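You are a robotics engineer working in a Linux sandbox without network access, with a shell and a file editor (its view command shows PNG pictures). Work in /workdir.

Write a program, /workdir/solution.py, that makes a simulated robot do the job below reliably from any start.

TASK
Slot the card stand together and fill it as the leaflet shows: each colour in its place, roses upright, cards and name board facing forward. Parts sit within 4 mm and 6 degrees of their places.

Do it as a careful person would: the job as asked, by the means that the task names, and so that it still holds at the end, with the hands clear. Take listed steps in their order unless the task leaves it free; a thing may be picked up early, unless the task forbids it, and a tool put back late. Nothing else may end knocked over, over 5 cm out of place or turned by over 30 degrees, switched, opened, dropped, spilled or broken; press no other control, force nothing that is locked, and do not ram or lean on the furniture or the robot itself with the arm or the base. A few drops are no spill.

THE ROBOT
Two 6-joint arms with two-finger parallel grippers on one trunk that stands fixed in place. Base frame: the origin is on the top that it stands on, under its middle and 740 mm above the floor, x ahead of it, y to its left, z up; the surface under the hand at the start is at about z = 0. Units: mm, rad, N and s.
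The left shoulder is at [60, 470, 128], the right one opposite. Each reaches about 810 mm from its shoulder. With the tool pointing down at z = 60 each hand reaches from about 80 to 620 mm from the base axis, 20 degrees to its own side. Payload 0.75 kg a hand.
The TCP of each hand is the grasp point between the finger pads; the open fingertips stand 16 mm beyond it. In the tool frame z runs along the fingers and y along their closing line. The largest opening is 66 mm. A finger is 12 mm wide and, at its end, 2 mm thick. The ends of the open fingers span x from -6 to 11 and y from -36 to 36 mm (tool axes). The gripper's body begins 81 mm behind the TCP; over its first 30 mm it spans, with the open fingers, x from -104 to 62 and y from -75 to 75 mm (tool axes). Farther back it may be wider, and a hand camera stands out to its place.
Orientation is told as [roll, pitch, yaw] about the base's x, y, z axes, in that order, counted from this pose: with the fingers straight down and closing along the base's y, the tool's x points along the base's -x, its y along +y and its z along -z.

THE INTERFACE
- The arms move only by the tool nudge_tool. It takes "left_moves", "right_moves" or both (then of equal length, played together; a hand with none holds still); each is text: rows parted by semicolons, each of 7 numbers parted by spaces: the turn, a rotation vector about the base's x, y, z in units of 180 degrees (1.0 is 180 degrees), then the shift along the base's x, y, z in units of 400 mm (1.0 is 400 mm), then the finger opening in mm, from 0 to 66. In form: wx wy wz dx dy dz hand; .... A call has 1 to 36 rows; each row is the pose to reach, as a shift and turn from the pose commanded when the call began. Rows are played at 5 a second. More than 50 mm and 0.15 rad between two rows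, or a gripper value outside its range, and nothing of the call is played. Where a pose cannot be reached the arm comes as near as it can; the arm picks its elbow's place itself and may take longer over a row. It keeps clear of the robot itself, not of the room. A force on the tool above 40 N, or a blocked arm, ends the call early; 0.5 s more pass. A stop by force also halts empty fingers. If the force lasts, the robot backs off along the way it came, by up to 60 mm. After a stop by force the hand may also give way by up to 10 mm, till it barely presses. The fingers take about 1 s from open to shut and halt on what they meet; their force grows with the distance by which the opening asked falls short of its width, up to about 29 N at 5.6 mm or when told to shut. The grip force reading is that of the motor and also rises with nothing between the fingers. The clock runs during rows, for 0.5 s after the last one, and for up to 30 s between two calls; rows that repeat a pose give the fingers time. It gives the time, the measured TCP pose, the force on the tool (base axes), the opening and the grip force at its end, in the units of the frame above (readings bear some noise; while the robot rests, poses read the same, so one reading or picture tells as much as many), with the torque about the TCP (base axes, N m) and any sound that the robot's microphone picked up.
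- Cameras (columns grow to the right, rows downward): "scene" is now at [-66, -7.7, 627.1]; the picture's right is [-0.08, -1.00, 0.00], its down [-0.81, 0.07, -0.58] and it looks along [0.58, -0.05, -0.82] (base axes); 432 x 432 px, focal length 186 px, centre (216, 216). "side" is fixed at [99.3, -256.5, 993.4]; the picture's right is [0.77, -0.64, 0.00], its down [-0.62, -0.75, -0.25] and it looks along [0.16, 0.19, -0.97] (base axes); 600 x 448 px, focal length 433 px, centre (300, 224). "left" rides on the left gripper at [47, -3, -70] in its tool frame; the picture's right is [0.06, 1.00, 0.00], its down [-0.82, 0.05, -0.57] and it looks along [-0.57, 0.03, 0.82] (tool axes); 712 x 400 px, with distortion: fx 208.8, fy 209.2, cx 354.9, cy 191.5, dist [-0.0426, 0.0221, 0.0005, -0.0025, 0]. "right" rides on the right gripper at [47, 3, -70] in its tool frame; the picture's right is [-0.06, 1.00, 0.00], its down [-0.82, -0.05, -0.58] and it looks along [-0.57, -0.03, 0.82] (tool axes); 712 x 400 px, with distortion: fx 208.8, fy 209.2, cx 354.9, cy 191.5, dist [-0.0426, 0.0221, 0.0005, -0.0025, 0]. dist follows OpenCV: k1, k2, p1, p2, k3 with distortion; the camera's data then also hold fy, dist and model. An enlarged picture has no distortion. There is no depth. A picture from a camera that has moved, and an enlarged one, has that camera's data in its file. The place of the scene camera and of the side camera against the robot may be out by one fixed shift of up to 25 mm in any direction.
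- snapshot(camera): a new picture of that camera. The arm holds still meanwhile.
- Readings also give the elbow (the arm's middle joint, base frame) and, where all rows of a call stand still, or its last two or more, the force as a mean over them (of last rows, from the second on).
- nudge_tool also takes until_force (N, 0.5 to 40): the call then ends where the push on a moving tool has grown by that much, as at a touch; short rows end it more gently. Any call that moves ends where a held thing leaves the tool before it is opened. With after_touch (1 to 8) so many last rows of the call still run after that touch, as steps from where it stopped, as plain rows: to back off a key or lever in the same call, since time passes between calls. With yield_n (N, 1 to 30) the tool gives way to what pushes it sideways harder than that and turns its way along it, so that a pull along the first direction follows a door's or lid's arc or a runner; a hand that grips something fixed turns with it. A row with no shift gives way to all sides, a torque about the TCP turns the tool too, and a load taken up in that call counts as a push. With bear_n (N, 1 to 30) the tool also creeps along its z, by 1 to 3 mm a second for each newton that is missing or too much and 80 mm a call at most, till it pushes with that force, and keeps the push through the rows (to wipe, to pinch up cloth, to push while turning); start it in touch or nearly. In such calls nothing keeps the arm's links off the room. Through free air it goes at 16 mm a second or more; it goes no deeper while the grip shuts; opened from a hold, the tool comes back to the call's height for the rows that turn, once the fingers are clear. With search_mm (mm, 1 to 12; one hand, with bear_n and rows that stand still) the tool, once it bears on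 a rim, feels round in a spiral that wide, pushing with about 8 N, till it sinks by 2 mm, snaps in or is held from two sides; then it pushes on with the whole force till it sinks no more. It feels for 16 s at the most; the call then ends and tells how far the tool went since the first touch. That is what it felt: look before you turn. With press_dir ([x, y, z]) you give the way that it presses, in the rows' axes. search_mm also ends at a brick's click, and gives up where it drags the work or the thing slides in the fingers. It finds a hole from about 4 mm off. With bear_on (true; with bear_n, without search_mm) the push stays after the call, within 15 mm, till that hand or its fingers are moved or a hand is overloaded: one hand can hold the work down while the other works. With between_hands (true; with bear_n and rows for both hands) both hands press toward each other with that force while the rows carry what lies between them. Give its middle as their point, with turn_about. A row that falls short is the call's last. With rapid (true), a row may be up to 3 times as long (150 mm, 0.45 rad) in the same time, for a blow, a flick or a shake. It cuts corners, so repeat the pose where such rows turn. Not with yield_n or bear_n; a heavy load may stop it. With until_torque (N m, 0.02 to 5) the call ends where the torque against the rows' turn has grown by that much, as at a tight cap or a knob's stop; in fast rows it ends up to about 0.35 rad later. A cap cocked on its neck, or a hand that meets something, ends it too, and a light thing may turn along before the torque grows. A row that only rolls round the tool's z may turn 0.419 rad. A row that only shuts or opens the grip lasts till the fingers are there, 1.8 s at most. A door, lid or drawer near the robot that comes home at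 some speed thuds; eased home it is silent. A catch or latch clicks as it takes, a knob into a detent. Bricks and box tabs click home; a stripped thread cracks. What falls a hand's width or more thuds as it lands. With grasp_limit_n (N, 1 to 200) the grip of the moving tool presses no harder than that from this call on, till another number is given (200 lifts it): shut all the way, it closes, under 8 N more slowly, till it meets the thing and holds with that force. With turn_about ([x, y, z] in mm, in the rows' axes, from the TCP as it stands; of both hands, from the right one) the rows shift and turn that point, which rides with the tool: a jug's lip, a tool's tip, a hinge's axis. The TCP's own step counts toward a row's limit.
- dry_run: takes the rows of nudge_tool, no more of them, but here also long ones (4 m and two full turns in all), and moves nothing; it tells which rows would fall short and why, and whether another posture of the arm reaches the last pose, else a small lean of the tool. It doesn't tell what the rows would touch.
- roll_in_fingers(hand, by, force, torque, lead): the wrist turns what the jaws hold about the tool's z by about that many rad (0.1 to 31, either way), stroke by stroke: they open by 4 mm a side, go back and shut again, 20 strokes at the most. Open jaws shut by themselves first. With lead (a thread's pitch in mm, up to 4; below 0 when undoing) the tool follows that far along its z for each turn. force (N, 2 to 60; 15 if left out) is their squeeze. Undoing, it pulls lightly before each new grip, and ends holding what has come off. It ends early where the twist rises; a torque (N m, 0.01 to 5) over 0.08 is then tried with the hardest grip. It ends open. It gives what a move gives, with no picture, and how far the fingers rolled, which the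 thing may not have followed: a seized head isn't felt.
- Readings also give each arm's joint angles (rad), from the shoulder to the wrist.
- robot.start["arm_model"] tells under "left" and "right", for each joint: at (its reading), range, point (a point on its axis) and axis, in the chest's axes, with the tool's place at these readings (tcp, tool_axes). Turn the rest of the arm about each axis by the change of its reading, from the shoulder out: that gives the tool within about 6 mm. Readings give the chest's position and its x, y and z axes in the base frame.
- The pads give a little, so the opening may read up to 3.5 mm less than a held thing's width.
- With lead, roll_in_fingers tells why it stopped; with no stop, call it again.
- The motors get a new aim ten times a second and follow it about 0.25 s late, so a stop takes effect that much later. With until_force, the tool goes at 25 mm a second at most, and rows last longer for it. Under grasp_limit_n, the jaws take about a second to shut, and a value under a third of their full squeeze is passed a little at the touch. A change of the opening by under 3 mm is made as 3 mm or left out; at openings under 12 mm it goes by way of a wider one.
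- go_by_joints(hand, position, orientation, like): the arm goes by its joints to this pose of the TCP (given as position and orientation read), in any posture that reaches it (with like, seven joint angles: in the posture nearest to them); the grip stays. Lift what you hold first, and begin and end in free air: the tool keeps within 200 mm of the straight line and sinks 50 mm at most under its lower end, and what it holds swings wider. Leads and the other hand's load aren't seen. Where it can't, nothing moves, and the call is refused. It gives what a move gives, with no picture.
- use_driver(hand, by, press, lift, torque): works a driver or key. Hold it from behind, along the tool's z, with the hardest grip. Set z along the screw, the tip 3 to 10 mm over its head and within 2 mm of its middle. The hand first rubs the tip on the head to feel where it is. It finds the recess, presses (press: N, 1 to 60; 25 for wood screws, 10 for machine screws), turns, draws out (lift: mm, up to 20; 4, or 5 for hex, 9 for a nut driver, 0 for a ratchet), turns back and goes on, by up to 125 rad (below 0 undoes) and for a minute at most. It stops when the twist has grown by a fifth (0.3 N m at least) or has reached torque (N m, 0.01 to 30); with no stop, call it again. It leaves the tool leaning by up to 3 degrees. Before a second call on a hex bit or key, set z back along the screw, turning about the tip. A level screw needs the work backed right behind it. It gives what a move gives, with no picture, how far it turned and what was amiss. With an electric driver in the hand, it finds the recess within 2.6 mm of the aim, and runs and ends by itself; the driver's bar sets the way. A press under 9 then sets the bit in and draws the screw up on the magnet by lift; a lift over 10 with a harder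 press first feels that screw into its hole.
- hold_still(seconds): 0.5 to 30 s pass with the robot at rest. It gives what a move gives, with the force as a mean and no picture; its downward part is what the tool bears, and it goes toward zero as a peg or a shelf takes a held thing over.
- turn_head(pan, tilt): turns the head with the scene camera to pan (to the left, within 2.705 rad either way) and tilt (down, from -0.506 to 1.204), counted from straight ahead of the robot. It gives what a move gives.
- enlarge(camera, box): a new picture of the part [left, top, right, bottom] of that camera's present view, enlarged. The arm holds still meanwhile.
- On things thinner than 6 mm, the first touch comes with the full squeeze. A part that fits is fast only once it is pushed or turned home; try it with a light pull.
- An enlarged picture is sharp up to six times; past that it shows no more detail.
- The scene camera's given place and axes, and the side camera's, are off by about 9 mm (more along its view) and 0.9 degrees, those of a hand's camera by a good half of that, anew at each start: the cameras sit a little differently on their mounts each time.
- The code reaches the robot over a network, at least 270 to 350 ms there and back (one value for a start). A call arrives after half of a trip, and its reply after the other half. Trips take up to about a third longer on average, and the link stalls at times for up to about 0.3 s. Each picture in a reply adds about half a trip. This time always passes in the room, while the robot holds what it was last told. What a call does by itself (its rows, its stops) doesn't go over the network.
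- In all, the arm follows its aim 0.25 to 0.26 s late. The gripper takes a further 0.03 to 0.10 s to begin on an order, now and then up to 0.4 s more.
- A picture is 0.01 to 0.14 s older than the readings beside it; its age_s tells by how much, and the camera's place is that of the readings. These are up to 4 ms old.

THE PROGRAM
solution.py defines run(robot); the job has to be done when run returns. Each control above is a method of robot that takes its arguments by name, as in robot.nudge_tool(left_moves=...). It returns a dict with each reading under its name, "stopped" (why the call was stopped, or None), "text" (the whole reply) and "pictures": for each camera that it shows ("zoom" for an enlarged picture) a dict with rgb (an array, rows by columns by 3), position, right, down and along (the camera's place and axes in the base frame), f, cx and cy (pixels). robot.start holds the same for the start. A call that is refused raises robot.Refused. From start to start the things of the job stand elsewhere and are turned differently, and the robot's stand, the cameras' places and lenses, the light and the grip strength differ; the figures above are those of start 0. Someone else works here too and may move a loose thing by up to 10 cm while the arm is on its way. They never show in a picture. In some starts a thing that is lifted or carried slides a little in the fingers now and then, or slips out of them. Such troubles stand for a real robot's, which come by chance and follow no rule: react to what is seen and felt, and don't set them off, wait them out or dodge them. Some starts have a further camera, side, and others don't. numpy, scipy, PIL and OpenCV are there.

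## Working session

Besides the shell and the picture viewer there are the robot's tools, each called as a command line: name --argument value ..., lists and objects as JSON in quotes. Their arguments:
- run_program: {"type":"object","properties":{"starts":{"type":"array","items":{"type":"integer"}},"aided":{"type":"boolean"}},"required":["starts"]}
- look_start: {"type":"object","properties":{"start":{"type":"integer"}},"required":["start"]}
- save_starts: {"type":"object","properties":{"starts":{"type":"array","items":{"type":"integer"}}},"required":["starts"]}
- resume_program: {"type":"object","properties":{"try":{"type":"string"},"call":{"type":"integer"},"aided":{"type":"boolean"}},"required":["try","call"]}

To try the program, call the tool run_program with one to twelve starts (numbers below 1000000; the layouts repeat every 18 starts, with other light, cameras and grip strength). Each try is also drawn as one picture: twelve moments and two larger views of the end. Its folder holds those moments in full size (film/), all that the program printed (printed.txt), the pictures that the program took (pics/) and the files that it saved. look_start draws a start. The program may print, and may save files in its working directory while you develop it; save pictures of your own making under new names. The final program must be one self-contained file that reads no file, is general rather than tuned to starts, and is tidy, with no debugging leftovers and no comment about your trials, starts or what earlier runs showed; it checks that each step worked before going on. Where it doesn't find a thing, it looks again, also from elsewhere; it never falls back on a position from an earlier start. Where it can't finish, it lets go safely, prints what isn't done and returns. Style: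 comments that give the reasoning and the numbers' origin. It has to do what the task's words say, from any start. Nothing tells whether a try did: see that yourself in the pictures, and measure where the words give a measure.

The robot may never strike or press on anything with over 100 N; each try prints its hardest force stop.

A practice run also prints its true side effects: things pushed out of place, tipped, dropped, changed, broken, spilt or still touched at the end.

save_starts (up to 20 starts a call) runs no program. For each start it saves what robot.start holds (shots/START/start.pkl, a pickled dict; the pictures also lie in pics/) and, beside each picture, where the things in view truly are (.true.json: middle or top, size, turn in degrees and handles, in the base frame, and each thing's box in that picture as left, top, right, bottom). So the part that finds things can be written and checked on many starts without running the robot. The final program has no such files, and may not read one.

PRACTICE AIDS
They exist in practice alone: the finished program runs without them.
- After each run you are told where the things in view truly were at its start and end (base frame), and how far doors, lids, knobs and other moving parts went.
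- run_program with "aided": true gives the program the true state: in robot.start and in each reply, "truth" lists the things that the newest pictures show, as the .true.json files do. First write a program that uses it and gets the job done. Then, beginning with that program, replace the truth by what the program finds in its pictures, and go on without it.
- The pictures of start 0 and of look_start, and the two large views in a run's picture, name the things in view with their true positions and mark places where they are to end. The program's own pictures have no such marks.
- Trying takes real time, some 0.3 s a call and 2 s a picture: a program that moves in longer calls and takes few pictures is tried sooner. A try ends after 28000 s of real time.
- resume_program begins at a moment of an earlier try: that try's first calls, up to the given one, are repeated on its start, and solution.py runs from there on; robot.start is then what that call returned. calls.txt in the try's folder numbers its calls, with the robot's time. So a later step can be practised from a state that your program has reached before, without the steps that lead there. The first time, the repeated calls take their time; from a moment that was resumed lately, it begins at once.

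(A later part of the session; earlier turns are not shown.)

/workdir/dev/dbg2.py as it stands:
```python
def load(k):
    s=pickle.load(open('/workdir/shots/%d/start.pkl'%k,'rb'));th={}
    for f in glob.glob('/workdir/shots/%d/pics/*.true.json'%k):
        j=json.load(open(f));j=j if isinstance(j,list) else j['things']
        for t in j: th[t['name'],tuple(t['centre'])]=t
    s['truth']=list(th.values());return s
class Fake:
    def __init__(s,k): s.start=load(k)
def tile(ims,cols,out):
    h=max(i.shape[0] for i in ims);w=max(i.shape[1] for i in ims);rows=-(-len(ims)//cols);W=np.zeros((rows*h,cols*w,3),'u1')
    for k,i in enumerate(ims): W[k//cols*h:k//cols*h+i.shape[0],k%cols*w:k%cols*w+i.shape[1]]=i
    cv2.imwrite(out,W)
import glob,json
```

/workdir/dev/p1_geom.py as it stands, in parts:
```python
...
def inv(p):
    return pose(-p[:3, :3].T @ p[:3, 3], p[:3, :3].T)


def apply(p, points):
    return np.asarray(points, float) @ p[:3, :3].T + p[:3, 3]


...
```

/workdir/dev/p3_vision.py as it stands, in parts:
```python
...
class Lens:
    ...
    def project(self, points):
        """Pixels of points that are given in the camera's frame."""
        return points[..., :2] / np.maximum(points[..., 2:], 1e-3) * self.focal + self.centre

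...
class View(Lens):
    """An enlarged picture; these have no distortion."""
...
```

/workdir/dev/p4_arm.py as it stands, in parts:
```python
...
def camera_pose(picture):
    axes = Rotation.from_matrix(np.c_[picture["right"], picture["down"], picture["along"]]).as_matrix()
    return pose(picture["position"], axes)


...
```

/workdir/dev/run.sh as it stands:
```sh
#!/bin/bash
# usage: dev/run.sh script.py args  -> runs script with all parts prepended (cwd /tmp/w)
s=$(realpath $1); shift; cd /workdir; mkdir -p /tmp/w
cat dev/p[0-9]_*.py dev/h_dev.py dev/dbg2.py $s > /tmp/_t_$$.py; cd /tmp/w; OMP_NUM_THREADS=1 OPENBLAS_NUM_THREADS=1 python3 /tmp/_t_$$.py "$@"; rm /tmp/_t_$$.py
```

run_program --starts '[0,1,2,3,4,5,6,7,8]' --aided true

```text
start 0: the program ran to its end; ended at 12 s after 11 calls; force stops 0; side effects: none; picture: runs/012_start0/film.png
truly, at the start (base frame, mm): card stand base middle [277.0, -34.0, 10.0], turned -33.0 degrees; stepped side panel middle [539.0, 177.0, 64.0], turned 160.0 degrees; stepped side panel middle [580.0, 161.0, 64.0], turned 160.0 degrees; card ledge middle [160.0, -278.0, 15.0], turned -145.0 degrees; card ledge middle [299.0, -355.0, 15.0], turned -81.0 degrees; card ledge middle [376.0, -329.0, 15.0], turned -97.0 degrees; name board middle [440.0, -278.0, 21.0], turned -89.0 degrees; back rail middle [482.0, -278.0, 25.0], turned -89.0 degrees; greeting card middle [294.0, 184.0, 50.0], turned -93.0 degrees; greeting card middle [359.0, 289.0, 50.0], turned -93.0 degrees; greeting card middle [229.0, 187.0, 50.0], turned -93.0 degrees; greeting card middle [349.0, 181.0, 50.0], turned -93.0 degrees; greeting card middle [234.0, 295.0, 50.0], turned -93.0 degrees; greeting card middle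 [299.0, 292.0, 50.0], turned -93.0 degrees; wide slotted block middle [294.0, 238.0, 10.0], turned -93.0 degrees; short slotted block middle [559.0, 169.0, 8.0], turned -110.0 degrees
truly, at the end (base frame, mm): card stand base middle [277.0, -34.0, 10.0], turned -33.0 degrees; stepped side panel middle [539.0, 177.0, 64.0], turned 160.0 degrees; stepped side panel middle [580.0, 161.0, 64.0], turned 160.0 degrees; card ledge middle [160.0, -278.0, 15.0], turned -145.0 degrees; card ledge middle [299.0, -355.0, 15.0], turned -81.0 degrees; card ledge middle [376.0, -329.0, 15.0], turned -97.0 degrees; name board middle [440.0, -278.0, 21.0], turned -89.0 degrees; back rail middle [482.0, -278.0, 25.0], turned -89.0 degrees; greeting card middle [294.0, 184.0, 50.0], turned -93.0 degrees; greeting card middle [359.0, 289.0, 50.0], turned -93.0 degrees; greeting card middle [229.0, 187.0, 50.0], turned -93.0 degrees; greeting card middle [349.0, 181.0, 50.0], turned -93.0 degrees; greeting card middle [234.0, 295.0, 50.0], turned -93.0 degrees; greeting card middle [299.0, 292.0, 50.0], turned -93.0 degrees; long locking wedge middle [294.0, 485.0, 11.0], turned -90.0 degrees; long spacing bar middle [359.0, 445.0, 8.0], turned -88.0 degrees

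start 1: the program ran to its end; ended at 13 s after 11 calls; force stops 0; side effects: none; picture: runs/012_start1/film.png
truly, at the start (base frame, mm): card stand base middle [369.0, -80.0, 10.0], turned -178.0 degrees; stepped side panel middle [508.0, 138.0, 64.0], turned -157.0 degrees; stepped side panel middle [548.0, 155.0, 64.0], turned -157.0 degrees; card ledge middle [198.0, -284.0, 15.0], turned -86.0 degrees; card ledge middle [291.0, -292.0, 15.0], turned -93.0 degrees; card ledge middle [359.0, -298.0, 15.0], turned -100.0 degrees; name board middle [425.0, -325.0, 21.0], turned -89.0 degrees; back rail middle [467.0, -324.0, 25.0], turned -89.0 degrees; greeting card middle [296.0, 128.0, 50.0], turned -81.0 degrees; greeting card middle [339.0, 244.0, 50.0], turned -81.0 degrees; greeting card middle [232.0, 119.0, 50.0], turned -81.0 degrees; greeting card middle [351.0, 137.0, 50.0], turned -81.0 degrees; greeting card middle [216.0, 225.0, 50.0], turned -81.0 degrees; greeting card middle [280.0, 235.0, 50.0], turned -81.0 degrees; wide slotted block middle [286.0, 181.0, 10.0], turned -81.0 degrees; short slotted block middle [528.0, 147.0, 8.0], turned -67.0 degrees
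truly, at the end (base frame, mm): card stand base middle [369.0, -80.0, 10.0], turned -178.0 degrees; stepped side panel middle [508.0, 138.0, 64.0], turned -157.0 degrees; stepped side panel middle [548.0, 155.0, 64.0], turned -157.0 degrees; card ledge middle [198.0, -284.0, 15.0], turned -86.0 degrees; card ledge middle [291.0, -292.0, 15.0], turned -93.0 degrees; card ledge middle [359.0, -298.0, 15.0], turned -100.0 degrees; name board middle [425.0, -325.0, 21.0], turned -89.0 degrees; back rail middle [467.0, -324.0, 25.0], turned -89.0 degrees; greeting card middle [296.0, 128.0, 50.0], turned -81.0 degrees; greeting card middle [339.0, 244.0, 50.0], turned -81.0 degrees; greeting card middle [232.0, 119.0, 50.0], turned -81.0 degrees; greeting card middle [351.0, 137.0, 50.0], turned -81.0 degrees; greeting card middle [216.0, 225.0, 50.0], turned -81.0 degrees; greeting card middle [280.0, 235.0, 50.0], turned -81.0 degrees; long locking wedge middle [294.0, 435.0, 11.0], turned -90.0 degrees; letterpress chase middle [319.0, 600.0, 10.0], turned -90.0 degrees

start 2: the program ran to its end; ended at 13 s after 11 calls; force stops 0; side effects: none; picture: runs/012_start2/film.png
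truly, at the start (base frame, mm): card stand base middle [284.0, -82.0, 10.0], turned 7.0 degrees; stepped side panel middle [351.0, 136.0, 64.0], turned 179.0 degrees; stepped side panel middle [395.0, 135.0, 64.0], turned 179.0 degrees; card ledge middle [443.0, -75.0, 15.0], turned -95.0 degrees; card ledge middle [290.0, -314.0, 15.0], turned 110.0 degrees; card ledge middle [24.0, -200.0, 15.0], turned -33.0 degrees; name board middle [392.0, -366.0, 21.0], turned -73.0 degrees; back rail middle [432.0, -354.0, 25.0], turned -73.0 degrees; greeting card middle [231.0, 141.0, 50.0], turned -84.0 degrees; greeting card middle [280.0, 255.0, 50.0], turned -84.0 degrees; greeting card middle [167.0, 135.0, 50.0], turned -84.0 degrees; greeting card middle [286.0, 147.0, 50.0], turned -84.0 degrees; greeting card middle [156.0, 242.0, 50.0], turned -84.0 degrees; greeting card middle [221.0, 249.0, 50.0], turned -84.0 degrees; short slotted block middle [373.0, 136.0, 8.0], turned -91.0 degrees; wide slotted block middle [223.0, 195.0, 10.0], turned -84.0 degrees
truly, at the end (base frame, mm): card stand base middle [284.0, -82.0, 10.0], turned 7.0 degrees; stepped side panel middle [351.0, 136.0, 64.0], turned 179.0 degrees; stepped side panel middle [395.0, 135.0, 64.0], turned 179.0 degrees; card ledge middle [443.0, -75.0, 15.0], turned -95.0 degrees; card ledge middle [290.0, -314.0, 15.0], turned 110.0 degrees; card ledge middle [24.0, -200.0, 15.0], turned -33.0 degrees; name board middle [392.0, -366.0, 21.0], turned -73.0 degrees; back rail middle [432.0, -354.0, 25.0], turned -73.0 degrees; greeting card middle [231.0, 141.0, 50.0], turned -84.0 degrees; greeting card middle [280.0, 255.0, 50.0], turned -84.0 degrees; greeting card middle [167.0, 135.0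, 50.0], turned -84.0 degrees; greeting card middle [286.0, 147.0, 50.0], turned -84.0 degrees; greeting card middle [156.0, 242.0, 50.0], turned -84.0 degrees; greeting card middle [221.0, 249.0, 50.0], turned -84.0 degrees; long locking wedge middle [244.0, 485.0, 11.0], turned -90.0 degrees; long spacing bar middle [309.0, 445.0, 8.0], turned -88.0 degrees

start 3: the program ran to its end; ended at 13 s after 11 calls; force stops 0; side effects: none; picture: runs/012_start3/film.png
truly, at the start (base frame, mm): card stand base middle [193.0, -29.0, 10.0], turned -1.0 degrees; stepped side panel middle [566.0, 188.0, 64.0], turned -157.0 degrees; stepped side panel middle [606.0, 205.0, 64.0], turned -157.0 degrees; card ledge middle [184.0, -285.0, 15.0], turned -128.0 degrees; card ledge middle [305.0, -261.0, 15.0], turned 80.0 degrees; card ledge middle [375.0, -250.0, 15.0], turned -91.0 degrees; name board middle [425.0, -248.0, 21.0], turned -97.0 degrees; back rail middle [467.0, -253.0, 25.0], turned -97.0 degrees; greeting card middle [295.0, 156.0, 50.0], turned -91.0 degrees; greeting card middle [357.0, 263.0, 50.0], turned -91.0 degrees; greeting card middle [231.0, 157.0, 50.0], turned -91.0 degrees; greeting card middle [351.0, 156.0, 50.0], turned -91.0 degrees; greeting card middle [232.0, 265.0, 50.0], turned -91.0 degrees; greeting card middle [297.0, 264.0, 50.0], turned -91.0 degrees; low slotted block middle [446.0, -251.0, 7.0], turned -97.0 degrees; wide slotted block middle [294.0, 210.0, 10.0], turned -91.0 degrees
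truly, at the end (base frame, mm): card stand base middle [193.0, -29.0, 10.0], turned -1.0 degrees; stepped side panel middle [566.0, 188.0, 64.0], turned -157.0 degrees; stepped side panel middle [606.0, 205.0, 64.0], turned -157.0 degrees; card ledge middle [184.0, -285.0, 15.0], turned -128.0 degrees; card ledge middle [305.0, -261.0, 15.0], turned 80.0 degrees; card ledge middle [375.0, -250.0, 15.0], turned -91.0 degrees; name board middle [425.0, -248.0, 21.0], turned -97.0 degrees; back rail middle [467.0, -253.0, 25.0], turned -97.0 degrees; greeting card middle [295.0, 156.0, 50.0], turned -91.0 degrees; greeting card middle [357.0, 263.0, 50.0], turned -91.0 degrees; greeting card middle [231.0, 157.0, 50.0], turned -91.0 degrees; greeting card middle [351.0, 156.0, 50.0], turned -91.0 degrees; greeting card middle [232.0, 265.0, 50.0], turned -91.0 degrees; greeting card middle [297.0, 264.0, 50.0], turned -91.0 degrees; short locking wedge middle [294.0, 500.0, 11.0], turned -90.0 degrees; long locking wedge middle [294.0, 585.0, 11.0], turned -90.0 degrees

start 4: the program ran to its end; ended at 13 s after 11 calls; force stops 0; side effects: none; picture: runs/012_start4/film.png
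truly, at the start (base frame, mm): card stand base middle [255.0, 3.0, 10.0], turned 105.0 degrees; stepped side panel middle [465.0, 245.0, 64.0], turned 142.0 degrees; stepped side panel middle [499.0, 218.0, 64.0], turned 142.0 degrees; card ledge middle [106.0, -225.0, 15.0], turned 88.0 degrees; card ledge middle [269.0, -274.0, 15.0], turned -76.0 degrees; card ledge middle [365.0, -307.0, 15.0], turned -89.0 degrees; name board middle [419.0, -267.0, 21.0], turned -86.0 degrees; back rail middle [461.0, -265.0, 25.0], turned -86.0 degrees; greeting card middle [280.0, 237.0, 50.0], turned -104.0 degrees; greeting card middle [365.0, 327.0, 50.0], turned -104.0 degrees; greeting card middle [217.0, 253.0, 50.0], turned -104.0 degrees; greeting card middle [333.0, 223.0, 50.0], turned -104.0 degrees; greeting card middle [244.0, 358.0, 50.0], turned -104.0 degrees; greeting card middle [307.0, 342.0, 50.0], turned -104.0 degrees; wide slotted block middle [291.0, 290.0, 10.0], turned -104.0 degrees; low slotted block middle [440.0, -266.0, 7.0], turned -86.0 degrees
truly, at the end (base frame, mm): card stand base middle [255.0, 3.0, 10.0], turned 105.0 degrees; stepped side panel middle [465.0, 245.0, 64.0], turned 142.0 degrees; stepped side panel middle [499.0, 218.0, 64.0], turned 142.0 degrees; card ledge middle [106.0, -225.0, 15.0], turned 88.0 degrees; card ledge middle [269.0, -274.0, 15.0], turned -76.0 degrees; card ledge middle [365.0, -307.0, 15.0], turned -89.0 degrees; name board middle [419.0, -267.0, 21.0], turned -86.0 degrees; back rail middle [461.0, -265.0, 25.0], turned -86.0 degrees; greeting card middle [280.0, 237.0, 50.0], turned -104.0 degrees; greeting card middle [365.0, 327.0, 50.0], turned -104.0 degrees; greeting card middle [217.0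, 253.0, 50.0], turned -104.0 degrees; greeting card middle [333.0, 223.0, 50.0], turned -104.0 degrees; greeting card middle [244.0, 358.0, 50.0], turned -104.0 degrees; greeting card middle [307.0, 342.0, 50.0], turned -104.0 degrees; long locking wedge middle [294.0, 535.0, 11.0], turned -90.0 degrees; short locking wedge middle [294.0, 450.0, 11.0], turned -90.0 degrees

start 5: the program ran to its end; ended at 15 s after 12 calls; force stops 0; side effects: none; picture: runs/012_start5/film.png
truly, at the start (base frame, mm): card stand base middle [327.0, -105.0, 10.0], turned -91.0 degrees; stepped side panel middle [549.0, 110.0, 64.0], turned -177.0 degrees; stepped side panel middle [593.0, 112.0, 64.0], turned -177.0 degrees; card ledge middle [182.0, -252.0, 15.0], turned -88.0 degrees; card ledge middle [249.0, -372.0, 15.0], turned -100.0 degrees; card ledge middle [335.0, -360.0, 15.0], turned 82.0 degrees; name board middle [404.0, -379.0, 21.0], turned -95.0 degrees; back rail middle [446.0, -382.0, 25.0], turned -95.0 degrees; greeting card middle [255.0, 122.0, 50.0], turned -68.0 degrees; greeting card middle [270.0, 245.0, 50.0], turned -68.0 degrees; greeting card middle [194.0, 98.0, 50.0], turned -68.0 degrees; greeting card middle [306.0, 143.0, 50.0], turned -68.0 degrees; greeting card middle [154.0, 198.0, 50.0], turned -68.0 degrees; greeting card middle [214.0, 222.0, 50.0], turned -68.0 degrees; wide slotted block middle [232.0, 171.0, 10.0], turned -68.0 degrees; low slotted block middle [425.0, -381.0, 7.0], turned -95.0 degrees
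truly, at the end (base frame, mm): card stand base middle [327.0, -105.0, 10.0], turned -91.0 degrees; stepped side panel middle [549.0, 110.0, 64.0], turned -177.0 degrees; stepped side panel middle [593.0, 112.0, 64.0], turned -177.0 degrees; card ledge middle [182.0, -252.0, 15.0], turned -88.0 degrees; card ledge middle [249.0, -372.0, 15.0], turned -100.0 degrees; card ledge middle [335.0, -360.0, 15.0], turned 82.0 degrees; name board middle [404.0, -379.0, 21.0], turned -95.0 degrees; back rail middle [446.0, -382.0, 25.0], turned -95.0 degrees; greeting card middle [255.0, 122.0, 50.0], turned -68.0 degrees; greeting card middle [270.0, 245.0, 50.0], turned -68.0 degrees; greeting card middle [194.0, 98.0, 50.0], turned -68.0 degrees; greeting card middle [306.0, 143.0, 50.0], turned -68.0 degrees; greeting card middle [154.0, 198.0, 50.0], turned -68.0 degrees; greeting card middle [214.0, 222.0, 50.0], turned -68.0 degrees; long locking wedge middle [294.0, 435.0, 11.0], turned -90.0 degrees; letterpress chase middle [319.0, 600.0, 10.0], turned -90.0 degrees

start 6: the program ran to its end; ended at 12 s after 11 calls; force stops 0; side effects: none; picture: runs/012_start6/film.png
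truly, at the start (base frame, mm): card stand base middle [205.0, -41.0, 10.0], turned -11.0 degrees; stepped side panel middle [507.0, 269.0, 64.0], turned 148.0 degrees; stepped side panel middle [545.0, 246.0, 64.0], turned 148.0 degrees; card ledge middle [161.0, -272.0, 15.0], turned 27.0 degrees; card ledge middle [289.0, -330.0, 15.0], turned 91.0 degrees; card ledge middle [357.0, -310.0, 15.0], turned -82.0 degrees; name board middle [430.0, -295.0, 21.0], turned -85.0 degrees; back rail middle [472.0, -291.0, 25.0], turned -85.0 degrees; greeting card middle [314.0, 235.0, 50.0], turned -60.0 degrees; greeting card middle [313.0, 359.0, 50.0], turned -60.0 degrees; greeting card middle [258.0, 203.0, 50.0], turned -60.0 degrees; greeting card middle [362.0, 262.0, 50.0], turned -60.0 degrees; greeting card middle [204.0, 297.0, 50.0], turned -60.0 degrees; greeting card middle [260.0, 329.0, 50.0], turned -60.0 degrees; wide slotted block middle [285.0, 281.0, 10.0], turned -60.0 degrees; short slotted block middle [526.0, 258.0, 8.0], turned -122.0 degrees
truly, at the end (base frame, mm): card stand base middle [205.0, -41.0, 10.0], turned -11.0 degrees; stepped side panel middle [507.0, 269.0, 64.0], turned 148.0 degrees; stepped side panel middle [545.0, 246.0, 64.0], turned 148.0 degrees; card ledge middle [161.0, -272.0, 15.0], turned 27.0 degrees; card ledge middle [289.0, -330.0, 15.0], turned 91.0 degrees; card ledge middle [357.0, -310.0, 15.0], turned -82.0 degrees; name board middle [430.0, -295.0, 21.0], turned -85.0 degrees; back rail middle [472.0, -291.0, 25.0], turned -85.0 degrees; greeting card middle [314.0, 235.0, 50.0], turned -60.0 degrees; greeting card middle [313.0, 359.0, 50.0], turned -60.0 degrees; greeting card middle [258.0,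 203.0, 50.0], turned -60.0 degrees; greeting card middle [362.0, 262.0, 50.0], turned -60.0 degrees; greeting card middle [204.0, 297.0, 50.0], turned -60.0 degrees; greeting card middle [260.0, 329.0, 50.0], turned -60.0 degrees; long locking wedge middle [294.0, 535.0, 11.0], turned -90.0 degrees; short locking wedge middle [294.0, 450.0, 11.0], turned -90.0 degrees

start 7: the program ran to its end; ended at 12 s after 11 calls; force stops 0; side effects: none; picture: runs/012_start7/film.png
truly, at the start (base frame, mm): card stand base middle [221.0, 89.0, 10.0], turned 164.0 degrees; stepped side panel middle [479.0, 343.0, 64.0], turned -154.0 degrees; stepped side panel middle [518.0, 362.0, 64.0], turned -154.0 degrees; card ledge middle [256.0, -182.0, 15.0], turned 98.0 degrees; card ledge middle [312.0, -165.0, 15.0], turned -90.0 degrees; card ledge middle [134.0, -194.0, 15.0], turned -97.0 degrees; name board middle [364.0, -154.0, 21.0], turned -82.0 degrees; back rail middle [405.0, -148.0, 25.0], turned -82.0 degrees; greeting card middle [255.0, 319.0, 50.0], turned -114.0 degrees; greeting card middle [353.0, 394.0, 50.0], turned -114.0 degrees; greeting card middle [195.0, 345.0, 50.0], turned -114.0 degrees; greeting card middle [305.0, 297.0, 50.0], turned -114.0 degrees; greeting card middle [239.0, 444.0, 50.0], turned -114.0 degrees; greeting card middle [298.0, 418.0, 50.0], turned -114.0 degrees; wide slotted block middle [274.0, 370.0, 10.0], turned -114.0 degrees; bright roller middle [365.0, -692.0, 24.0], turned 0.0 degrees
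truly, at the end (base frame, mm): card stand base middle [221.0, 89.0, 10.0], turned 164.0 degrees; stepped side panel middle [479.0, 343.0, 64.0], turned -154.0 degrees; stepped side panel middle [518.0, 362.0, 64.0], turned -154.0 degrees; card ledge middle [256.0, -182.0, 15.0], turned 98.0 degrees; card ledge middle [312.0, -165.0, 15.0], turned -90.0 degrees; card ledge middle [134.0, -194.0, 15.0], turned -97.0 degrees; name board middle [364.0, -154.0, 21.0], turned -82.0 degrees; back rail middle [405.0, -148.0, 25.0], turned -82.0 degrees; greeting card middle [255.0, 319.0, 50.0], turned -114.0 degrees; greeting card middle [353.0, 394.0, 50.0], turned -114.0 degrees; greeting card middle [195.0, 345.0, 50.0], turned -114.0 degrees; greeting card middle [305.0, 297.0, 50.0], turned -114.0 degrees; greeting card middle [239.0, 444.0, 50.0], turned -114.0 degrees; greeting card middle [298.0, 418.0, 50.0], turned -114.0 degrees; short locking wedge middle [294.0, 550.0, 11.0], turned -90.0 degrees; double bearing block middle [184.0, -565.0, 18.0], turned -90.0 degrees

start 8: the program ran to its end; ended at 12 s after 11 calls; force stops 0; side effects: none; picture: runs/012_start8/film.png
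truly, at the start (base frame, mm): card stand base middle [193.0, -51.0, 10.0], turned 4.0 degrees; stepped side panel middle [506.0, 192.0, 64.0], turned -165.0 degrees; stepped side panel middle [549.0, 203.0, 64.0], turned -165.0 degrees; card ledge middle [176.0, -271.0, 15.0], turned -14.0 degrees; card ledge middle [312.0, -265.0, 15.0], turned -90.0 degrees; card ledge middle [372.0, -322.0, 15.0], turned 86.0 degrees; name board middle [428.0, -265.0, 21.0], turned -90.0 degrees; back rail middle [470.0, -265.0, 25.0], turned -90.0 degrees; greeting card middle [217.0, 136.0, 50.0], turned -122.0 degrees; greeting card middle [325.0, 196.0, 50.0], turned -122.0 degrees; greeting card middle [162.0, 170.0, 50.0], turned -122.0 degrees; greeting card middle [264.0, 107.0, 50.0], turned -122.0 degrees; greeting card middle [219.0, 262.0, 50.0], turned -122.0 degrees; greeting card middle [274.0, 228.0, 50.0], turned -122.0 degrees; wide slotted block middle [244.0, 183.0, 10.0], turned -122.0 degrees; low slotted block middle [449.0, -265.0, 7.0], turned -90.0 degrees
truly, at the end (base frame, mm): card stand base middle [193.0, -51.0, 10.0], turned 4.0 degrees; stepped side panel middle [506.0, 192.0, 64.0], turned -165.0 degrees; stepped side panel middle [549.0, 203.0, 64.0], turned -165.0 degrees; card ledge middle [176.0, -271.0, 15.0], turned -14.0 degrees; card ledge middle [312.0, -265.0, 15.0], turned -90.0 degrees; card ledge middle [372.0, -322.0, 15.0], turned 86.0 degrees; name board middle [428.0, -265.0, 21.0], turned -90.0 degrees; back rail middle [470.0, -265.0, 25.0], turned -90.0 degrees; greeting card middle [217.0, 136.0, 50.0], turned -122.0 degrees; greeting card middle [325.0, 196.0, 50.0], turned -122.0 degrees; greeting card middle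 [162.0, 170.0, 50.0], turned -122.0 degrees; greeting card middle [264.0, 107.0, 50.0], turned -122.0 degrees; greeting card middle [219.0, 262.0, 50.0], turned -122.0 degrees; greeting card middle [274.0, 228.0, 50.0], turned -122.0 degrees; long locking wedge middle [294.0, 535.0, 11.0], turned -90.0 degrees; short locking wedge middle [294.0, 450.0, 11.0], turned -90.0 degrees
```

run_program --starts '[9,10,11,12,13,14,15,16,17]' --aided true

```text
start 9: the program ran to its end; ended at 13 s after 11 calls; force stops 0; side effects: none; picture: runs/013_start9/film.png
truly, at the start (base frame, mm): card stand base middle [274.0, -32.0, 10.0], turned 175.0 degrees; stepped side panel middle [525.0, 195.0, 64.0], turned -166.0 degrees; stepped side panel middle [568.0, 206.0, 64.0], turned -166.0 degrees; card ledge middle [127.0, -243.0, 15.0], turned 90.0 degrees; card ledge middle [298.0, -276.0, 15.0], turned -84.0 degrees; card ledge middle [387.0, -264.0, 15.0], turned -84.0 degrees; name board middle [448.0, -272.0, 21.0], turned -83.0 degrees; back rail middle [490.0, -266.0, 25.0], turned -83.0 degrees; greeting card middle [246.0, 208.0, 50.0], turned -63.0 degrees; greeting card middle [252.0, 332.0, 50.0], turned -63.0 degrees; greeting card middle [188.0, 179.0, 50.0], turned -63.0 degrees; greeting card middle [296.0, 233.0, 50.0], turned -63.0 degrees; greeting card middle [140.0, 276.0, 50.0], turned -63.0 degrees; greeting card middle [198.0, 305.0, 50.0], turned -63.0 degrees; wide slotted block middle [220.0, 255.0, 10.0], turned -63.0 degrees; short slotted block middle [547.0, 201.0, 8.0], turned -76.0 degrees
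truly, at the end (base frame, mm): card stand base middle [274.0, -32.0, 10.0], turned 175.0 degrees; stepped side panel middle [525.0, 195.0, 64.0], turned -166.0 degrees; stepped side panel middle [568.0, 206.0, 64.0], turned -166.0 degrees; card ledge middle [127.0, -243.0, 15.0], turned 90.0 degrees; card ledge middle [298.0, -276.0, 15.0], turned -84.0 degrees; card ledge middle [387.0, -264.0, 15.0], turned -84.0 degrees; name board middle [448.0, -272.0, 21.0], turned -83.0 degrees; back rail middle [490.0, -266.0, 25.0], turned -83.0 degrees; greeting card middle [246.0, 208.0, 50.0], turned -63.0 degrees; greeting card middle [252.0, 332.0, 50.0], turned -63.0 degrees; greeting card middle [188.0, 179.0, 50.0], turned -63.0 degrees; greeting card middle [296.0, 233.0, 50.0], turned -63.0 degrees; greeting card middle [140.0, 276.0, 50.0], turned -63.0 degrees; greeting card middle [198.0, 305.0, 50.0], turned -63.0 degrees; long locking wedge middle [294.0, 535.0, 11.0], turned -90.0 degrees; short locking wedge middle [294.0, 450.0, 11.0], turned -90.0 degrees

start 10: the program ran to its end; ended at 13 s after 11 calls; force stops 0; side effects: none; picture: runs/013_start10/film.png
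truly, at the start (base frame, mm): card stand base middle [338.0, -60.0, 10.0], turned 167.0 degrees; stepped side panel middle [469.0, 151.0, 64.0], turned -170.0 degrees; stepped side panel middle [512.0, 158.0, 64.0], turned -170.0 degrees; card ledge middle [220.0, -332.0, 15.0], turned -88.0 degrees; card ledge middle [28.0, -202.0, 15.0], turned -102.0 degrees; card ledge middle [284.0, -316.0, 15.0], turned -86.0 degrees; name board middle [376.0, -344.0, 21.0], turned -108.0 degrees; back rail middle [416.0, -357.0, 25.0], turned -108.0 degrees; greeting card middle [257.0, 150.0, 50.0], turned -95.0 degrees; greeting card middle [326.0, 252.0, 50.0], turned -95.0 degrees; greeting card middle [193.0, 155.0, 50.0], turned -95.0 degrees; greeting card middle [312.0, 145.0, 50.0], turned -95.0 degrees; greeting card middle [202.0, 263.0, 50.0], turned -95.0 degrees; greeting card middle [267.0, 257.0, 50.0], turned -95.0 degrees; wide slotted block middle [260.0, 204.0, 10.0], turned -95.0 degrees; card stand leaflet middle [581.0, -190.0, 133.0], turned -91.0 degrees
truly, at the end (base frame, mm): card stand base middle [338.0, -60.0, 10.0], turned 167.0 degrees; stepped side panel middle [469.0, 151.0, 64.0], turned -170.0 degrees; stepped side panel middle [512.0, 158.0, 64.0], turned -170.0 degrees; card ledge middle [220.0, -332.0, 15.0], turned -88.0 degrees; card ledge middle [28.0, -202.0, 15.0], turned -102.0 degrees; card ledge middle [284.0, -316.0, 15.0], turned -86.0 degrees; name board middle [376.0, -344.0, 21.0], turned -108.0 degrees; back rail middle [416.0, -357.0, 25.0], turned -108.0 degrees; greeting card middle [257.0, 150.0, 50.0], turned -95.0 degrees; greeting card middle [326.0, 252.0, 50.0], turned -95.0 degrees; greeting card middle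 [193.0, 155.0, 50.0], turned -95.0 degrees; greeting card middle [312.0, 145.0, 50.0], turned -95.0 degrees; greeting card middle [202.0, 263.0, 50.0], turned -95.0 degrees; greeting card middle [267.0, 257.0, 50.0], turned -95.0 degrees; long locking wedge middle [244.0, 485.0, 11.0], turned -90.0 degrees; long spacing bar middle [309.0, 445.0, 8.0], turned -88.0 degrees

start 11: the program ran to its end; ended at 11 s after 11 calls; force stops 0; side effects: none; picture: runs/013_start11/film.png
truly, at the start (base frame, mm): card stand base middle [236.0, -2.0, 10.0], turned -155.0 degrees; stepped side panel middle [385.0, 268.0, 64.0], turned -179.0 degrees; stepped side panel middle [429.0, 269.0, 64.0], turned -179.0 degrees; card ledge middle [135.0, -276.0, 15.0], turned -87.0 degrees; card ledge middle [192.0, -244.0, 15.0], turned -94.0 degrees; card ledge middle [280.0, -298.0, 15.0], turned -84.0 degrees; name board middle [380.0, -292.0, 21.0], turned -101.0 degrees; back rail middle [421.0, -300.0, 25.0], turned -101.0 degrees; greeting card middle [268.0, 216.0, 50.0], turned -78.0 degrees; greeting card middle [305.0, 334.0, 50.0], turned -78.0 degrees; greeting card middle [205.0, 203.0, 50.0], turned -78.0 degrees; greeting card middle [322.0, 228.0, 50.0], turned -78.0 degrees; greeting card middle [183.0, 309.0, 50.0], turned -78.0 degrees; greeting card middle [246.0, 322.0, 50.0], turned -78.0 degrees; wide slotted block middle [255.0, 269.0, 10.0], turned -78.0 degrees; short slotted block middle [407.0, 269.0, 8.0], turned -89.0 degrees
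truly, at the end (base frame, mm): card stand base middle [236.0, -2.0, 10.0], turned -155.0 degrees; stepped side panel middle [385.0, 268.0, 64.0], turned -179.0 degrees; stepped side panel middle [429.0, 269.0, 64.0], turned -179.0 degrees; card ledge middle [135.0, -276.0, 15.0], turned -87.0 degrees; card ledge middle [192.0, -244.0, 15.0], turned -94.0 degrees; card ledge middle [280.0, -298.0, 15.0], turned -84.0 degrees; name board middle [380.0, -292.0, 21.0], turned -101.0 degrees; back rail middle [421.0, -300.0, 25.0], turned -101.0 degrees; greeting card middle [268.0, 216.0, 50.0], turned -78.0 degrees; greeting card middle [305.0, 334.0, 50.0], turned -78.0 degrees; greeting card middle [205.0, 203.0, 50.0], turned -78.0 degrees; greeting card middle [322.0, 228.0, 50.0], turned -78.0 degrees; greeting card middle [183.0, 309.0, 50.0], turned -78.0 degrees; greeting card middle [246.0, 322.0, 50.0], turned -78.0 degrees; long spacing bar middle [309.0, 495.0, 8.0], turned -88.0 degrees; long locking wedge middle [244.0, 535.0, 11.0], turned -90.0 degrees

start 12: the program ran to its end; ended at 12 s after 11 calls; force stops 0; side effects: none; picture: runs/013_start12/film.png
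truly, at the start (base frame, mm): card stand base middle [207.0, -2.0, 10.0], turned 165.0 degrees; stepped side panel middle [496.0, 230.0, 64.0], turned 151.0 degrees; stepped side panel middle [535.0, 209.0, 64.0], turned 151.0 degrees; card ledge middle [62.0, -224.0, 15.0], turned 122.0 degrees; card ledge middle [232.0, -265.0, 15.0], turned -88.0 degrees; card ledge middle [421.0, -3.0, 15.0], turned -111.0 degrees; name board middle [372.0, -300.0, 21.0], turned -76.0 degrees; back rail middle [413.0, -290.0, 25.0], turned -76.0 degrees; greeting card middle [220.0, 203.0, 50.0], turned -104.0 degrees; greeting card middle [304.0, 294.0, 50.0], turned -104.0 degrees; greeting card middle [157.0, 218.0, 50.0], turned -104.0 degrees; greeting card middle [274.0, 190.0, 50.0], turned -104.0 degrees; greeting card middle [182.0, 323.0, 50.0], turned -104.0 degrees; greeting card middle [245.0, 308.0, 50.0], turned -104.0 degrees; card stand leaflet middle [598.0, -122.0, 133.0], turned -89.0 degrees; low slotted block middle [393.0, -295.0, 7.0], turned -76.0 degrees
truly, at the end (base frame, mm): card stand base middle [207.0, -2.0, 10.0], turned 165.0 degrees; stepped side panel middle [496.0, 230.0, 64.0], turned 151.0 degrees; stepped side panel middle [535.0, 209.0, 64.0], turned 151.0 degrees; card ledge middle [62.0, -224.0, 15.0], turned 122.0 degrees; card ledge middle [232.0, -265.0, 15.0], turned -88.0 degrees; card ledge middle [421.0, -3.0, 15.0], turned -111.0 degrees; name board middle [372.0, -300.0, 21.0], turned -76.0 degrees; back rail middle [413.0, -290.0, 25.0], turned -76.0 degrees; greeting card middle [220.0, 203.0, 50.0], turned -104.0 degrees; greeting card middle [304.0, 294.0, 50.0], turned -104.0 degrees; greeting card middle [157.0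, 218.0, 50.0], turned -104.0 degrees; greeting card middle [274.0, 190.0, 50.0], turned -104.0 degrees; greeting card middle [182.0, 323.0, 50.0], turned -104.0 degrees; greeting card middle [245.0, 308.0, 50.0], turned -104.0 degrees; long spacing bar middle [309.0, 495.0, 8.0], turned -88.0 degrees; long locking wedge middle [244.0, 535.0, 11.0], turned -90.0 degrees

start 13: the program ran to its end; ended at 13 s after 11 calls; force stops 0; side effects: none; picture: runs/013_start13/film.png
truly, at the start (base frame, mm): card stand base middle [209.0, 32.0, 10.0], turned -173.0 degrees; stepped side panel middle [500.0, 279.0, 64.0], turned 149.0 degrees; stepped side panel middle [537.0, 256.0, 64.0], turned 149.0 degrees; card ledge middle [34.0, -231.0, 15.0], turned -121.0 degrees; card ledge middle [179.0, -196.0, 15.0], turned 80.0 degrees; card ledge middle [286.0, -196.0, 15.0], turned -73.0 degrees; name board middle [381.0, -239.0, 21.0], turned -104.0 degrees; back rail middle [421.0, -249.0, 25.0], turned -104.0 degrees; greeting card middle [217.0, 286.0, 50.0], turned -124.0 degrees; greeting card middle [327.0, 342.0, 50.0], turned -124.0 degrees; greeting card middle [163.0, 322.0, 50.0], turned -124.0 degrees; greeting card middle [263.0, 255.0, 50.0], turned -124.0 degrees; greeting card middle [224.0, 411.0, 50.0], turned -124.0 degrees; greeting card middle [278.0, 375.0, 50.0], turned -124.0 degrees; card stand leaflet middle [576.0, -60.0, 133.0], turned -92.0 degrees; low slotted block middle [401.0, -244.0, 7.0], turned -104.0 degrees
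truly, at the end (base frame, mm): card stand base middle [209.0, 32.0, 10.0], turned -173.0 degrees; stepped side panel middle [500.0, 279.0, 64.0], turned 149.0 degrees; stepped side panel middle [537.0, 256.0, 64.0], turned 149.0 degrees; card ledge middle [34.0, -231.0, 15.0], turned -121.0 degrees; card ledge middle [179.0, -196.0, 15.0], turned 80.0 degrees; card ledge middle [286.0, -196.0, 15.0], turned -73.0 degrees; name board middle [381.0, -239.0, 21.0], turned -104.0 degrees; back rail middle [421.0, -249.0, 25.0], turned -104.0 degrees; greeting card middle [217.0, 286.0, 50.0], turned -124.0 degrees; greeting card middle [327.0, 342.0, 50.0], turned -124.0 degrees; greeting card middle [163.0, 322.0, 50.0], turned -124.0 degrees; greeting card middle [263.0, 255.0, 50.0], turned -124.0 degrees; greeting card middle [224.0, 411.0, 50.0], turned -124.0 degrees; greeting card middle [278.0, 375.0, 50.0], turned -124.0 degrees; short locking wedge middle [244.0, 500.0, 11.0], turned -90.0 degrees; long spacing bar middle [309.0, 545.0, 8.0], turned -88.0 degrees

start 14: the program ran to its end; ended at 12 s after 11 calls; force stops 0; side effects: none; picture: runs/013_start14/film.png
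truly, at the start (base frame, mm): card stand base middle [234.0, 90.0, 10.0], turned -176.0 degrees; stepped side panel middle [441.0, 369.0, 64.0], turned 140.0 degrees; stepped side panel middle [475.0, 341.0, 64.0], turned 140.0 degrees; card ledge middle [144.0, -140.0, 15.0], turned -32.0 degrees; card ledge middle [294.0, -207.0, 15.0], turned -82.0 degrees; card ledge middle [362.0, -167.0, 15.0], turned -88.0 degrees; name board middle [418.0, -151.0, 21.0], turned -96.0 degrees; back rail middle [460.0, -155.0, 25.0], turned -96.0 degrees; greeting card middle [216.0, 313.0, 50.0], turned -112.0 degrees; greeting card middle [311.0, 391.0, 50.0], turned -112.0 degrees; greeting card middle [155.0, 337.0, 50.0], turned -112.0 degrees; greeting card middle [267.0, 292.0, 50.0], turned -112.0 degrees; greeting card middle [196.0, 437.0, 50.0], turned -112.0 degrees; greeting card middle [256.0, 413.0, 50.0], turned -112.0 degrees; bright roller middle [365.0, -692.0, 24.0], turned 0.0 degrees; dark roller middle [293.0, -685.0, 24.0], turned 0.0 degrees
truly, at the end (base frame, mm): card stand base middle [234.0, 90.0, 10.0], turned -176.0 degrees; stepped side panel middle [441.0, 369.0, 64.0], turned 140.0 degrees; stepped side panel middle [475.0, 341.0, 64.0], turned 140.0 degrees; card ledge middle [144.0, -140.0, 15.0], turned -32.0 degrees; card ledge middle [294.0, -207.0, 15.0], turned -82.0 degrees; card ledge middle [362.0, -167.0, 15.0], turned -88.0 degrees; name board middle [418.0, -151.0, 21.0], turned -96.0 degrees; back rail middle [460.0, -155.0, 25.0], turned -96.0 degrees; greeting card middle [216.0, 313.0, 50.0], turned -112.0 degrees; greeting card middle [311.0, 391.0, 50.0], turned -112.0 degrees; greeting card middle [155.0, 337.0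, 50.0], turned -112.0 degrees; greeting card middle [267.0, 292.0, 50.0], turned -112.0 degrees; greeting card middle [196.0, 437.0, 50.0], turned -112.0 degrees; greeting card middle [256.0, 413.0, 50.0], turned -112.0 degrees; short locking wedge middle [294.0, 550.0, 11.0], turned -90.0 degrees; double bearing block middle [184.0, -565.0, 18.0], turned -90.0 degrees

start 15: the program ran to its end; ended at 13 s after 12 calls; force stops 0; side effects: none; picture: runs/013_start15/film.png
truly, at the start (base frame, mm): card stand base middle [265.0, -94.0, 10.0], turned -14.0 degrees; stepped side panel middle [433.0, 116.0, 64.0], turned 172.0 degrees; stepped side panel middle [476.0, 110.0, 64.0], turned 172.0 degrees; card ledge middle [220.0, -491.0, 15.0], turned -120.0 degrees; card ledge middle [320.0, -374.0, 15.0], turned -86.0 degrees; card ledge middle [374.0, -363.0, 15.0], turned -89.0 degrees; name board middle [425.0, -373.0, 21.0], turned -99.0 degrees; back rail middle [467.0, -380.0, 25.0], turned -99.0 degrees; greeting card middle [247.0, 107.0, 50.0], turned -115.0 degrees; greeting card middle [347.0, 180.0, 50.0], turned -115.0 degrees; greeting card middle [188.0, 135.0, 50.0], turned -115.0 degrees; greeting card middle [297.0, 84.0, 50.0], turned -115.0 degrees; greeting card middle [233.0, 233.0, 50.0], turned -115.0 degrees; greeting card middle [292.0, 205.0, 50.0], turned -115.0 degrees; low slotted block middle [446.0, -377.0, 7.0], turned -99.0 degrees; wide slotted block middle [267.0, 157.0, 10.0], turned -115.0 degrees
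truly, at the end (base frame, mm): card stand base middle [265.0, -94.0, 10.0], turned -14.0 degrees; stepped side panel middle [433.0, 116.0, 64.0], turned 172.0 degrees; stepped side panel middle [476.0, 110.0, 64.0], turned 172.0 degrees; card ledge middle [220.0, -491.0, 15.0], turned -120.0 degrees; card ledge middle [320.0, -374.0, 15.0], turned -86.0 degrees; card ledge middle [374.0, -363.0, 15.0], turned -89.0 degrees; name board middle [425.0, -373.0, 21.0], turned -99.0 degrees; back rail middle [467.0, -380.0, 25.0], turned -99.0 degrees; greeting card middle [247.0, 107.0, 50.0], turned -115.0 degrees; greeting card middle [347.0, 180.0, 50.0], turned -115.0 degrees; greeting card middle [188.0, 135.0, 50.0], turned -115.0 degrees; greeting card middle [297.0, 84.0, 50.0], turned -115.0 degrees; greeting card middle [233.0, 233.0, 50.0], turned -115.0 degrees; greeting card middle [292.0, 205.0, 50.0], turned -115.0 degrees; long locking wedge middle [294.0, 435.0, 11.0], turned -90.0 degrees; letterpress chase middle [319.0, 600.0, 10.0], turned -90.0 degrees

start 16: the program ran to its end; ended at 13 s after 11 calls; force stops 0; side effects: none; picture: runs/013_start16/film.png
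truly, at the start (base frame, mm): card stand base middle [224.0, -21.0, 10.0], turned -172.0 degrees; stepped side panel middle [455.0, 269.0, 64.0], turned 159.0 degrees; stepped side panel middle [497.0, 253.0, 64.0], turned 159.0 degrees; card ledge middle [251.0, -316.0, 15.0], turned 83.0 degrees; card ledge middle [321.0, -291.0, 15.0], turned -88.0 degrees; card ledge middle [369.0, -267.0, 15.0], turned -89.0 degrees; name board middle [416.0, -323.0, 21.0], turned -91.0 degrees; back rail middle [458.0, -324.0, 25.0], turned -91.0 degrees; greeting card middle [259.0, 212.0, 50.0], turned -66.0 degrees; greeting card middle [269.0, 335.0, 50.0], turned -66.0 degrees; greeting card middle [200.0, 185.0, 50.0], turned -66.0 degrees; greeting card middle [309.0, 234.0, 50.0], turned -66.0 degrees; greeting card middle [156.0, 283.0, 50.0], turned -66.0 degrees; greeting card middle [215.0, 310.0, 50.0], turned -66.0 degrees; wide slotted block middle [235.0, 260.0, 10.0], turned -66.0 degrees; short slotted block middle [476.0, 261.0, 8.0], turned -111.0 degrees
truly, at the end (base frame, mm): card stand base middle [224.0, -21.0, 10.0], turned -172.0 degrees; stepped side panel middle [455.0, 269.0, 64.0], turned 159.0 degrees; stepped side panel middle [497.0, 253.0, 64.0], turned 159.0 degrees; card ledge middle [251.0, -316.0, 15.0], turned 83.0 degrees; card ledge middle [321.0, -291.0, 15.0], turned -88.0 degrees; card ledge middle [369.0, -267.0, 15.0], turned -89.0 degrees; name board middle [416.0, -323.0, 21.0], turned -91.0 degrees; back rail middle [458.0, -324.0, 25.0], turned -91.0 degrees; greeting card middle [259.0, 212.0, 50.0], turned -66.0 degrees; greeting card middle [269.0, 335.0, 50.0], turned -66.0 degrees; greeting card middle [200.0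, 185.0, 50.0], turned -66.0 degrees; greeting card middle [309.0, 234.0, 50.0], turned -66.0 degrees; greeting card middle [156.0, 283.0, 50.0], turned -66.0 degrees; greeting card middle [215.0, 310.0, 50.0], turned -66.0 degrees; long locking wedge middle [294.0, 535.0, 11.0], turned -90.0 degrees; short locking wedge middle [294.0, 450.0, 11.0], turned -90.0 degrees

start 17: the program ran to its end; ended at 12 s after 11 calls; force stops 0; side effects: none; picture: runs/013_start17/film.png
truly, at the start (base frame, mm): card stand base middle [270.0, -33.0, 10.0], turned -14.0 degrees; stepped side panel middle [446.0, 215.0, 64.0], turned 175.0 degrees; stepped side panel middle [490.0, 211.0, 64.0], turned 175.0 degrees; card ledge middle [111.0, -291.0, 15.0], turned -9.0 degrees; card ledge middle [256.0, -282.0, 15.0], turned -95.0 degrees; card ledge middle [327.0, -297.0, 15.0], turned -90.0 degrees; name board middle [391.0, -314.0, 21.0], turned -75.0 degrees; back rail middle [431.0, -303.0, 25.0], turned -75.0 degrees; greeting card middle [246.0, 171.0, 50.0], turned -84.0 degrees; greeting card middle [295.0, 284.0, 50.0], turned -84.0 degrees; greeting card middle [181.0, 164.0, 50.0], turned -84.0 degrees; greeting card middle [301.0, 176.0, 50.0], turned -84.0 degrees; greeting card middle [170.0, 272.0, 50.0], turned -84.0 degrees; greeting card middle [235.0, 278.0, 50.0], turned -84.0 degrees; wide slotted block middle [238.0, 224.0, 10.0], turned -84.0 degrees; short slotted block middle [468.0, 213.0, 8.0], turned -95.0 degrees
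truly, at the end (base frame, mm): card stand base middle [270.0, -33.0, 10.0], turned -14.0 degrees; stepped side panel middle [446.0, 215.0, 64.0], turned 175.0 degrees; stepped side panel middle [490.0, 211.0, 64.0], turned 175.0 degrees; card ledge middle [111.0, -291.0, 15.0], turned -9.0 degrees; card ledge middle [256.0, -282.0, 15.0], turned -95.0 degrees; card ledge middle [327.0, -297.0, 15.0], turned -90.0 degrees; name board middle [391.0, -314.0, 21.0], turned -75.0 degrees; back rail middle [431.0, -303.0, 25.0], turned -75.0 degrees; greeting card middle [246.0, 171.0, 50.0], turned -84.0 degrees; greeting card middle [295.0, 284.0, 50.0], turned -84.0 degrees; greeting card middle [181.0, 164.0, 50.0], turned -84.0 degrees; greeting card middle [301.0, 176.0, 50.0], turned -84.0 degrees; greeting card middle [170.0, 272.0, 50.0], turned -84.0 degrees; greeting card middle [235.0, 278.0, 50.0], turned -84.0 degrees; long locking wedge middle [244.0, 485.0, 11.0], turned -90.0 degrees; long spacing bar middle [309.0, 445.0, 8.0], turned -88.0 degrees
```

```bash
cd /workdir && mkdir -p data && for k in $(seq 0 17); do cp runs/01[23]_start$k/survey.pkl data/survey$k.pkl; done; cat >> dev/dbg2.py <<'E'
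def survey(k):
    out,tr,w=pickle.load(open('/workdir/data/survey%d.pkl'%k,'rb'));th={}
    for t in (tr or [])+sum([o[1] or [] for o in out],[]): th[t['name'],tuple(t['centre'])]=t
    return [o[0] for o in out],list(th.values())
_load=load
def load(k):
    s=_load(k);s['truth']=survey(k)[1];return s
E
cat > dev/t9.py <<'E'
ims=[]
for k in range(18):
    P,T=survey(k)
    print(k,[(t['centre'],t['size'],t['yaw'],t['tilt']) for t in T if 'leaflet' in t['name']],len(T))
    p=P[-1];v=View(p,None);C=inv(camera_pose(p))
    L=[t for t in T if t['name']=='card stand leaflet']
    im=p['rgb'][...,::-1]
    if L:
        u=v.project(apply(C,np.array([L[0]['centre']])))[0]
        im=cv2.getRectSubPix(np.ascontiguousarray(im),(330,230),(float(u[0]),float(u[1])))
    ims.append(cv2.resize(im,None,fx=1.3,fy=1.3,interpolation=cv2.INTER_CUBIC))
tile(ims,4,'/workdir/pics/a.png')
print([(t['name'],t['size']) for t in T])
E
dev/run.sh dev/t9.py
```

```text
0 [] 16
1 [] 16
2 [] 16
3 [] 16
4 [] 16
5 [] 16
6 [] 16
7 [] 16
8 [] 16
9 [] 16
10 [] 16
11 [] 16
12 [] 16
13 [] 16
14 [] 16
15 [] 16
16 [] 16
17 [] 16
[('card stand base', [224.0, 162.0, 19.0]), ('stepped side panel', [6.0, 140.0, 118.0]), ('stepped side panel', [6.0, 140.0, 118.0]), ('card ledge', [208.0, 26.0, 30.0]), ('card ledge', [208.0, 26.0, 30.0]), ('card ledge', [208.0, 26.0, 30.0]), ('name board', [208.0, 6.0, 32.0]), ('back rail', [208.0, 6.0, 40.0]), ('greeting card', [90.0, 3.0, 90.0]), ('greeting card', [90.0, 3.0, 90.0]), ('greeting card', [90.0, 3.0, 90.0]), ('greeting card', [90.0, 3.0, 90.0]), ('greeting card', [90.0, 3.0, 90.0]), ('greeting card', [90.0, 3.0, 90.0]), ('long locking wedge', [54.0, 24.0, 21.0]), ('long spacing bar', [122.0, 16.0, 16.0])]
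```

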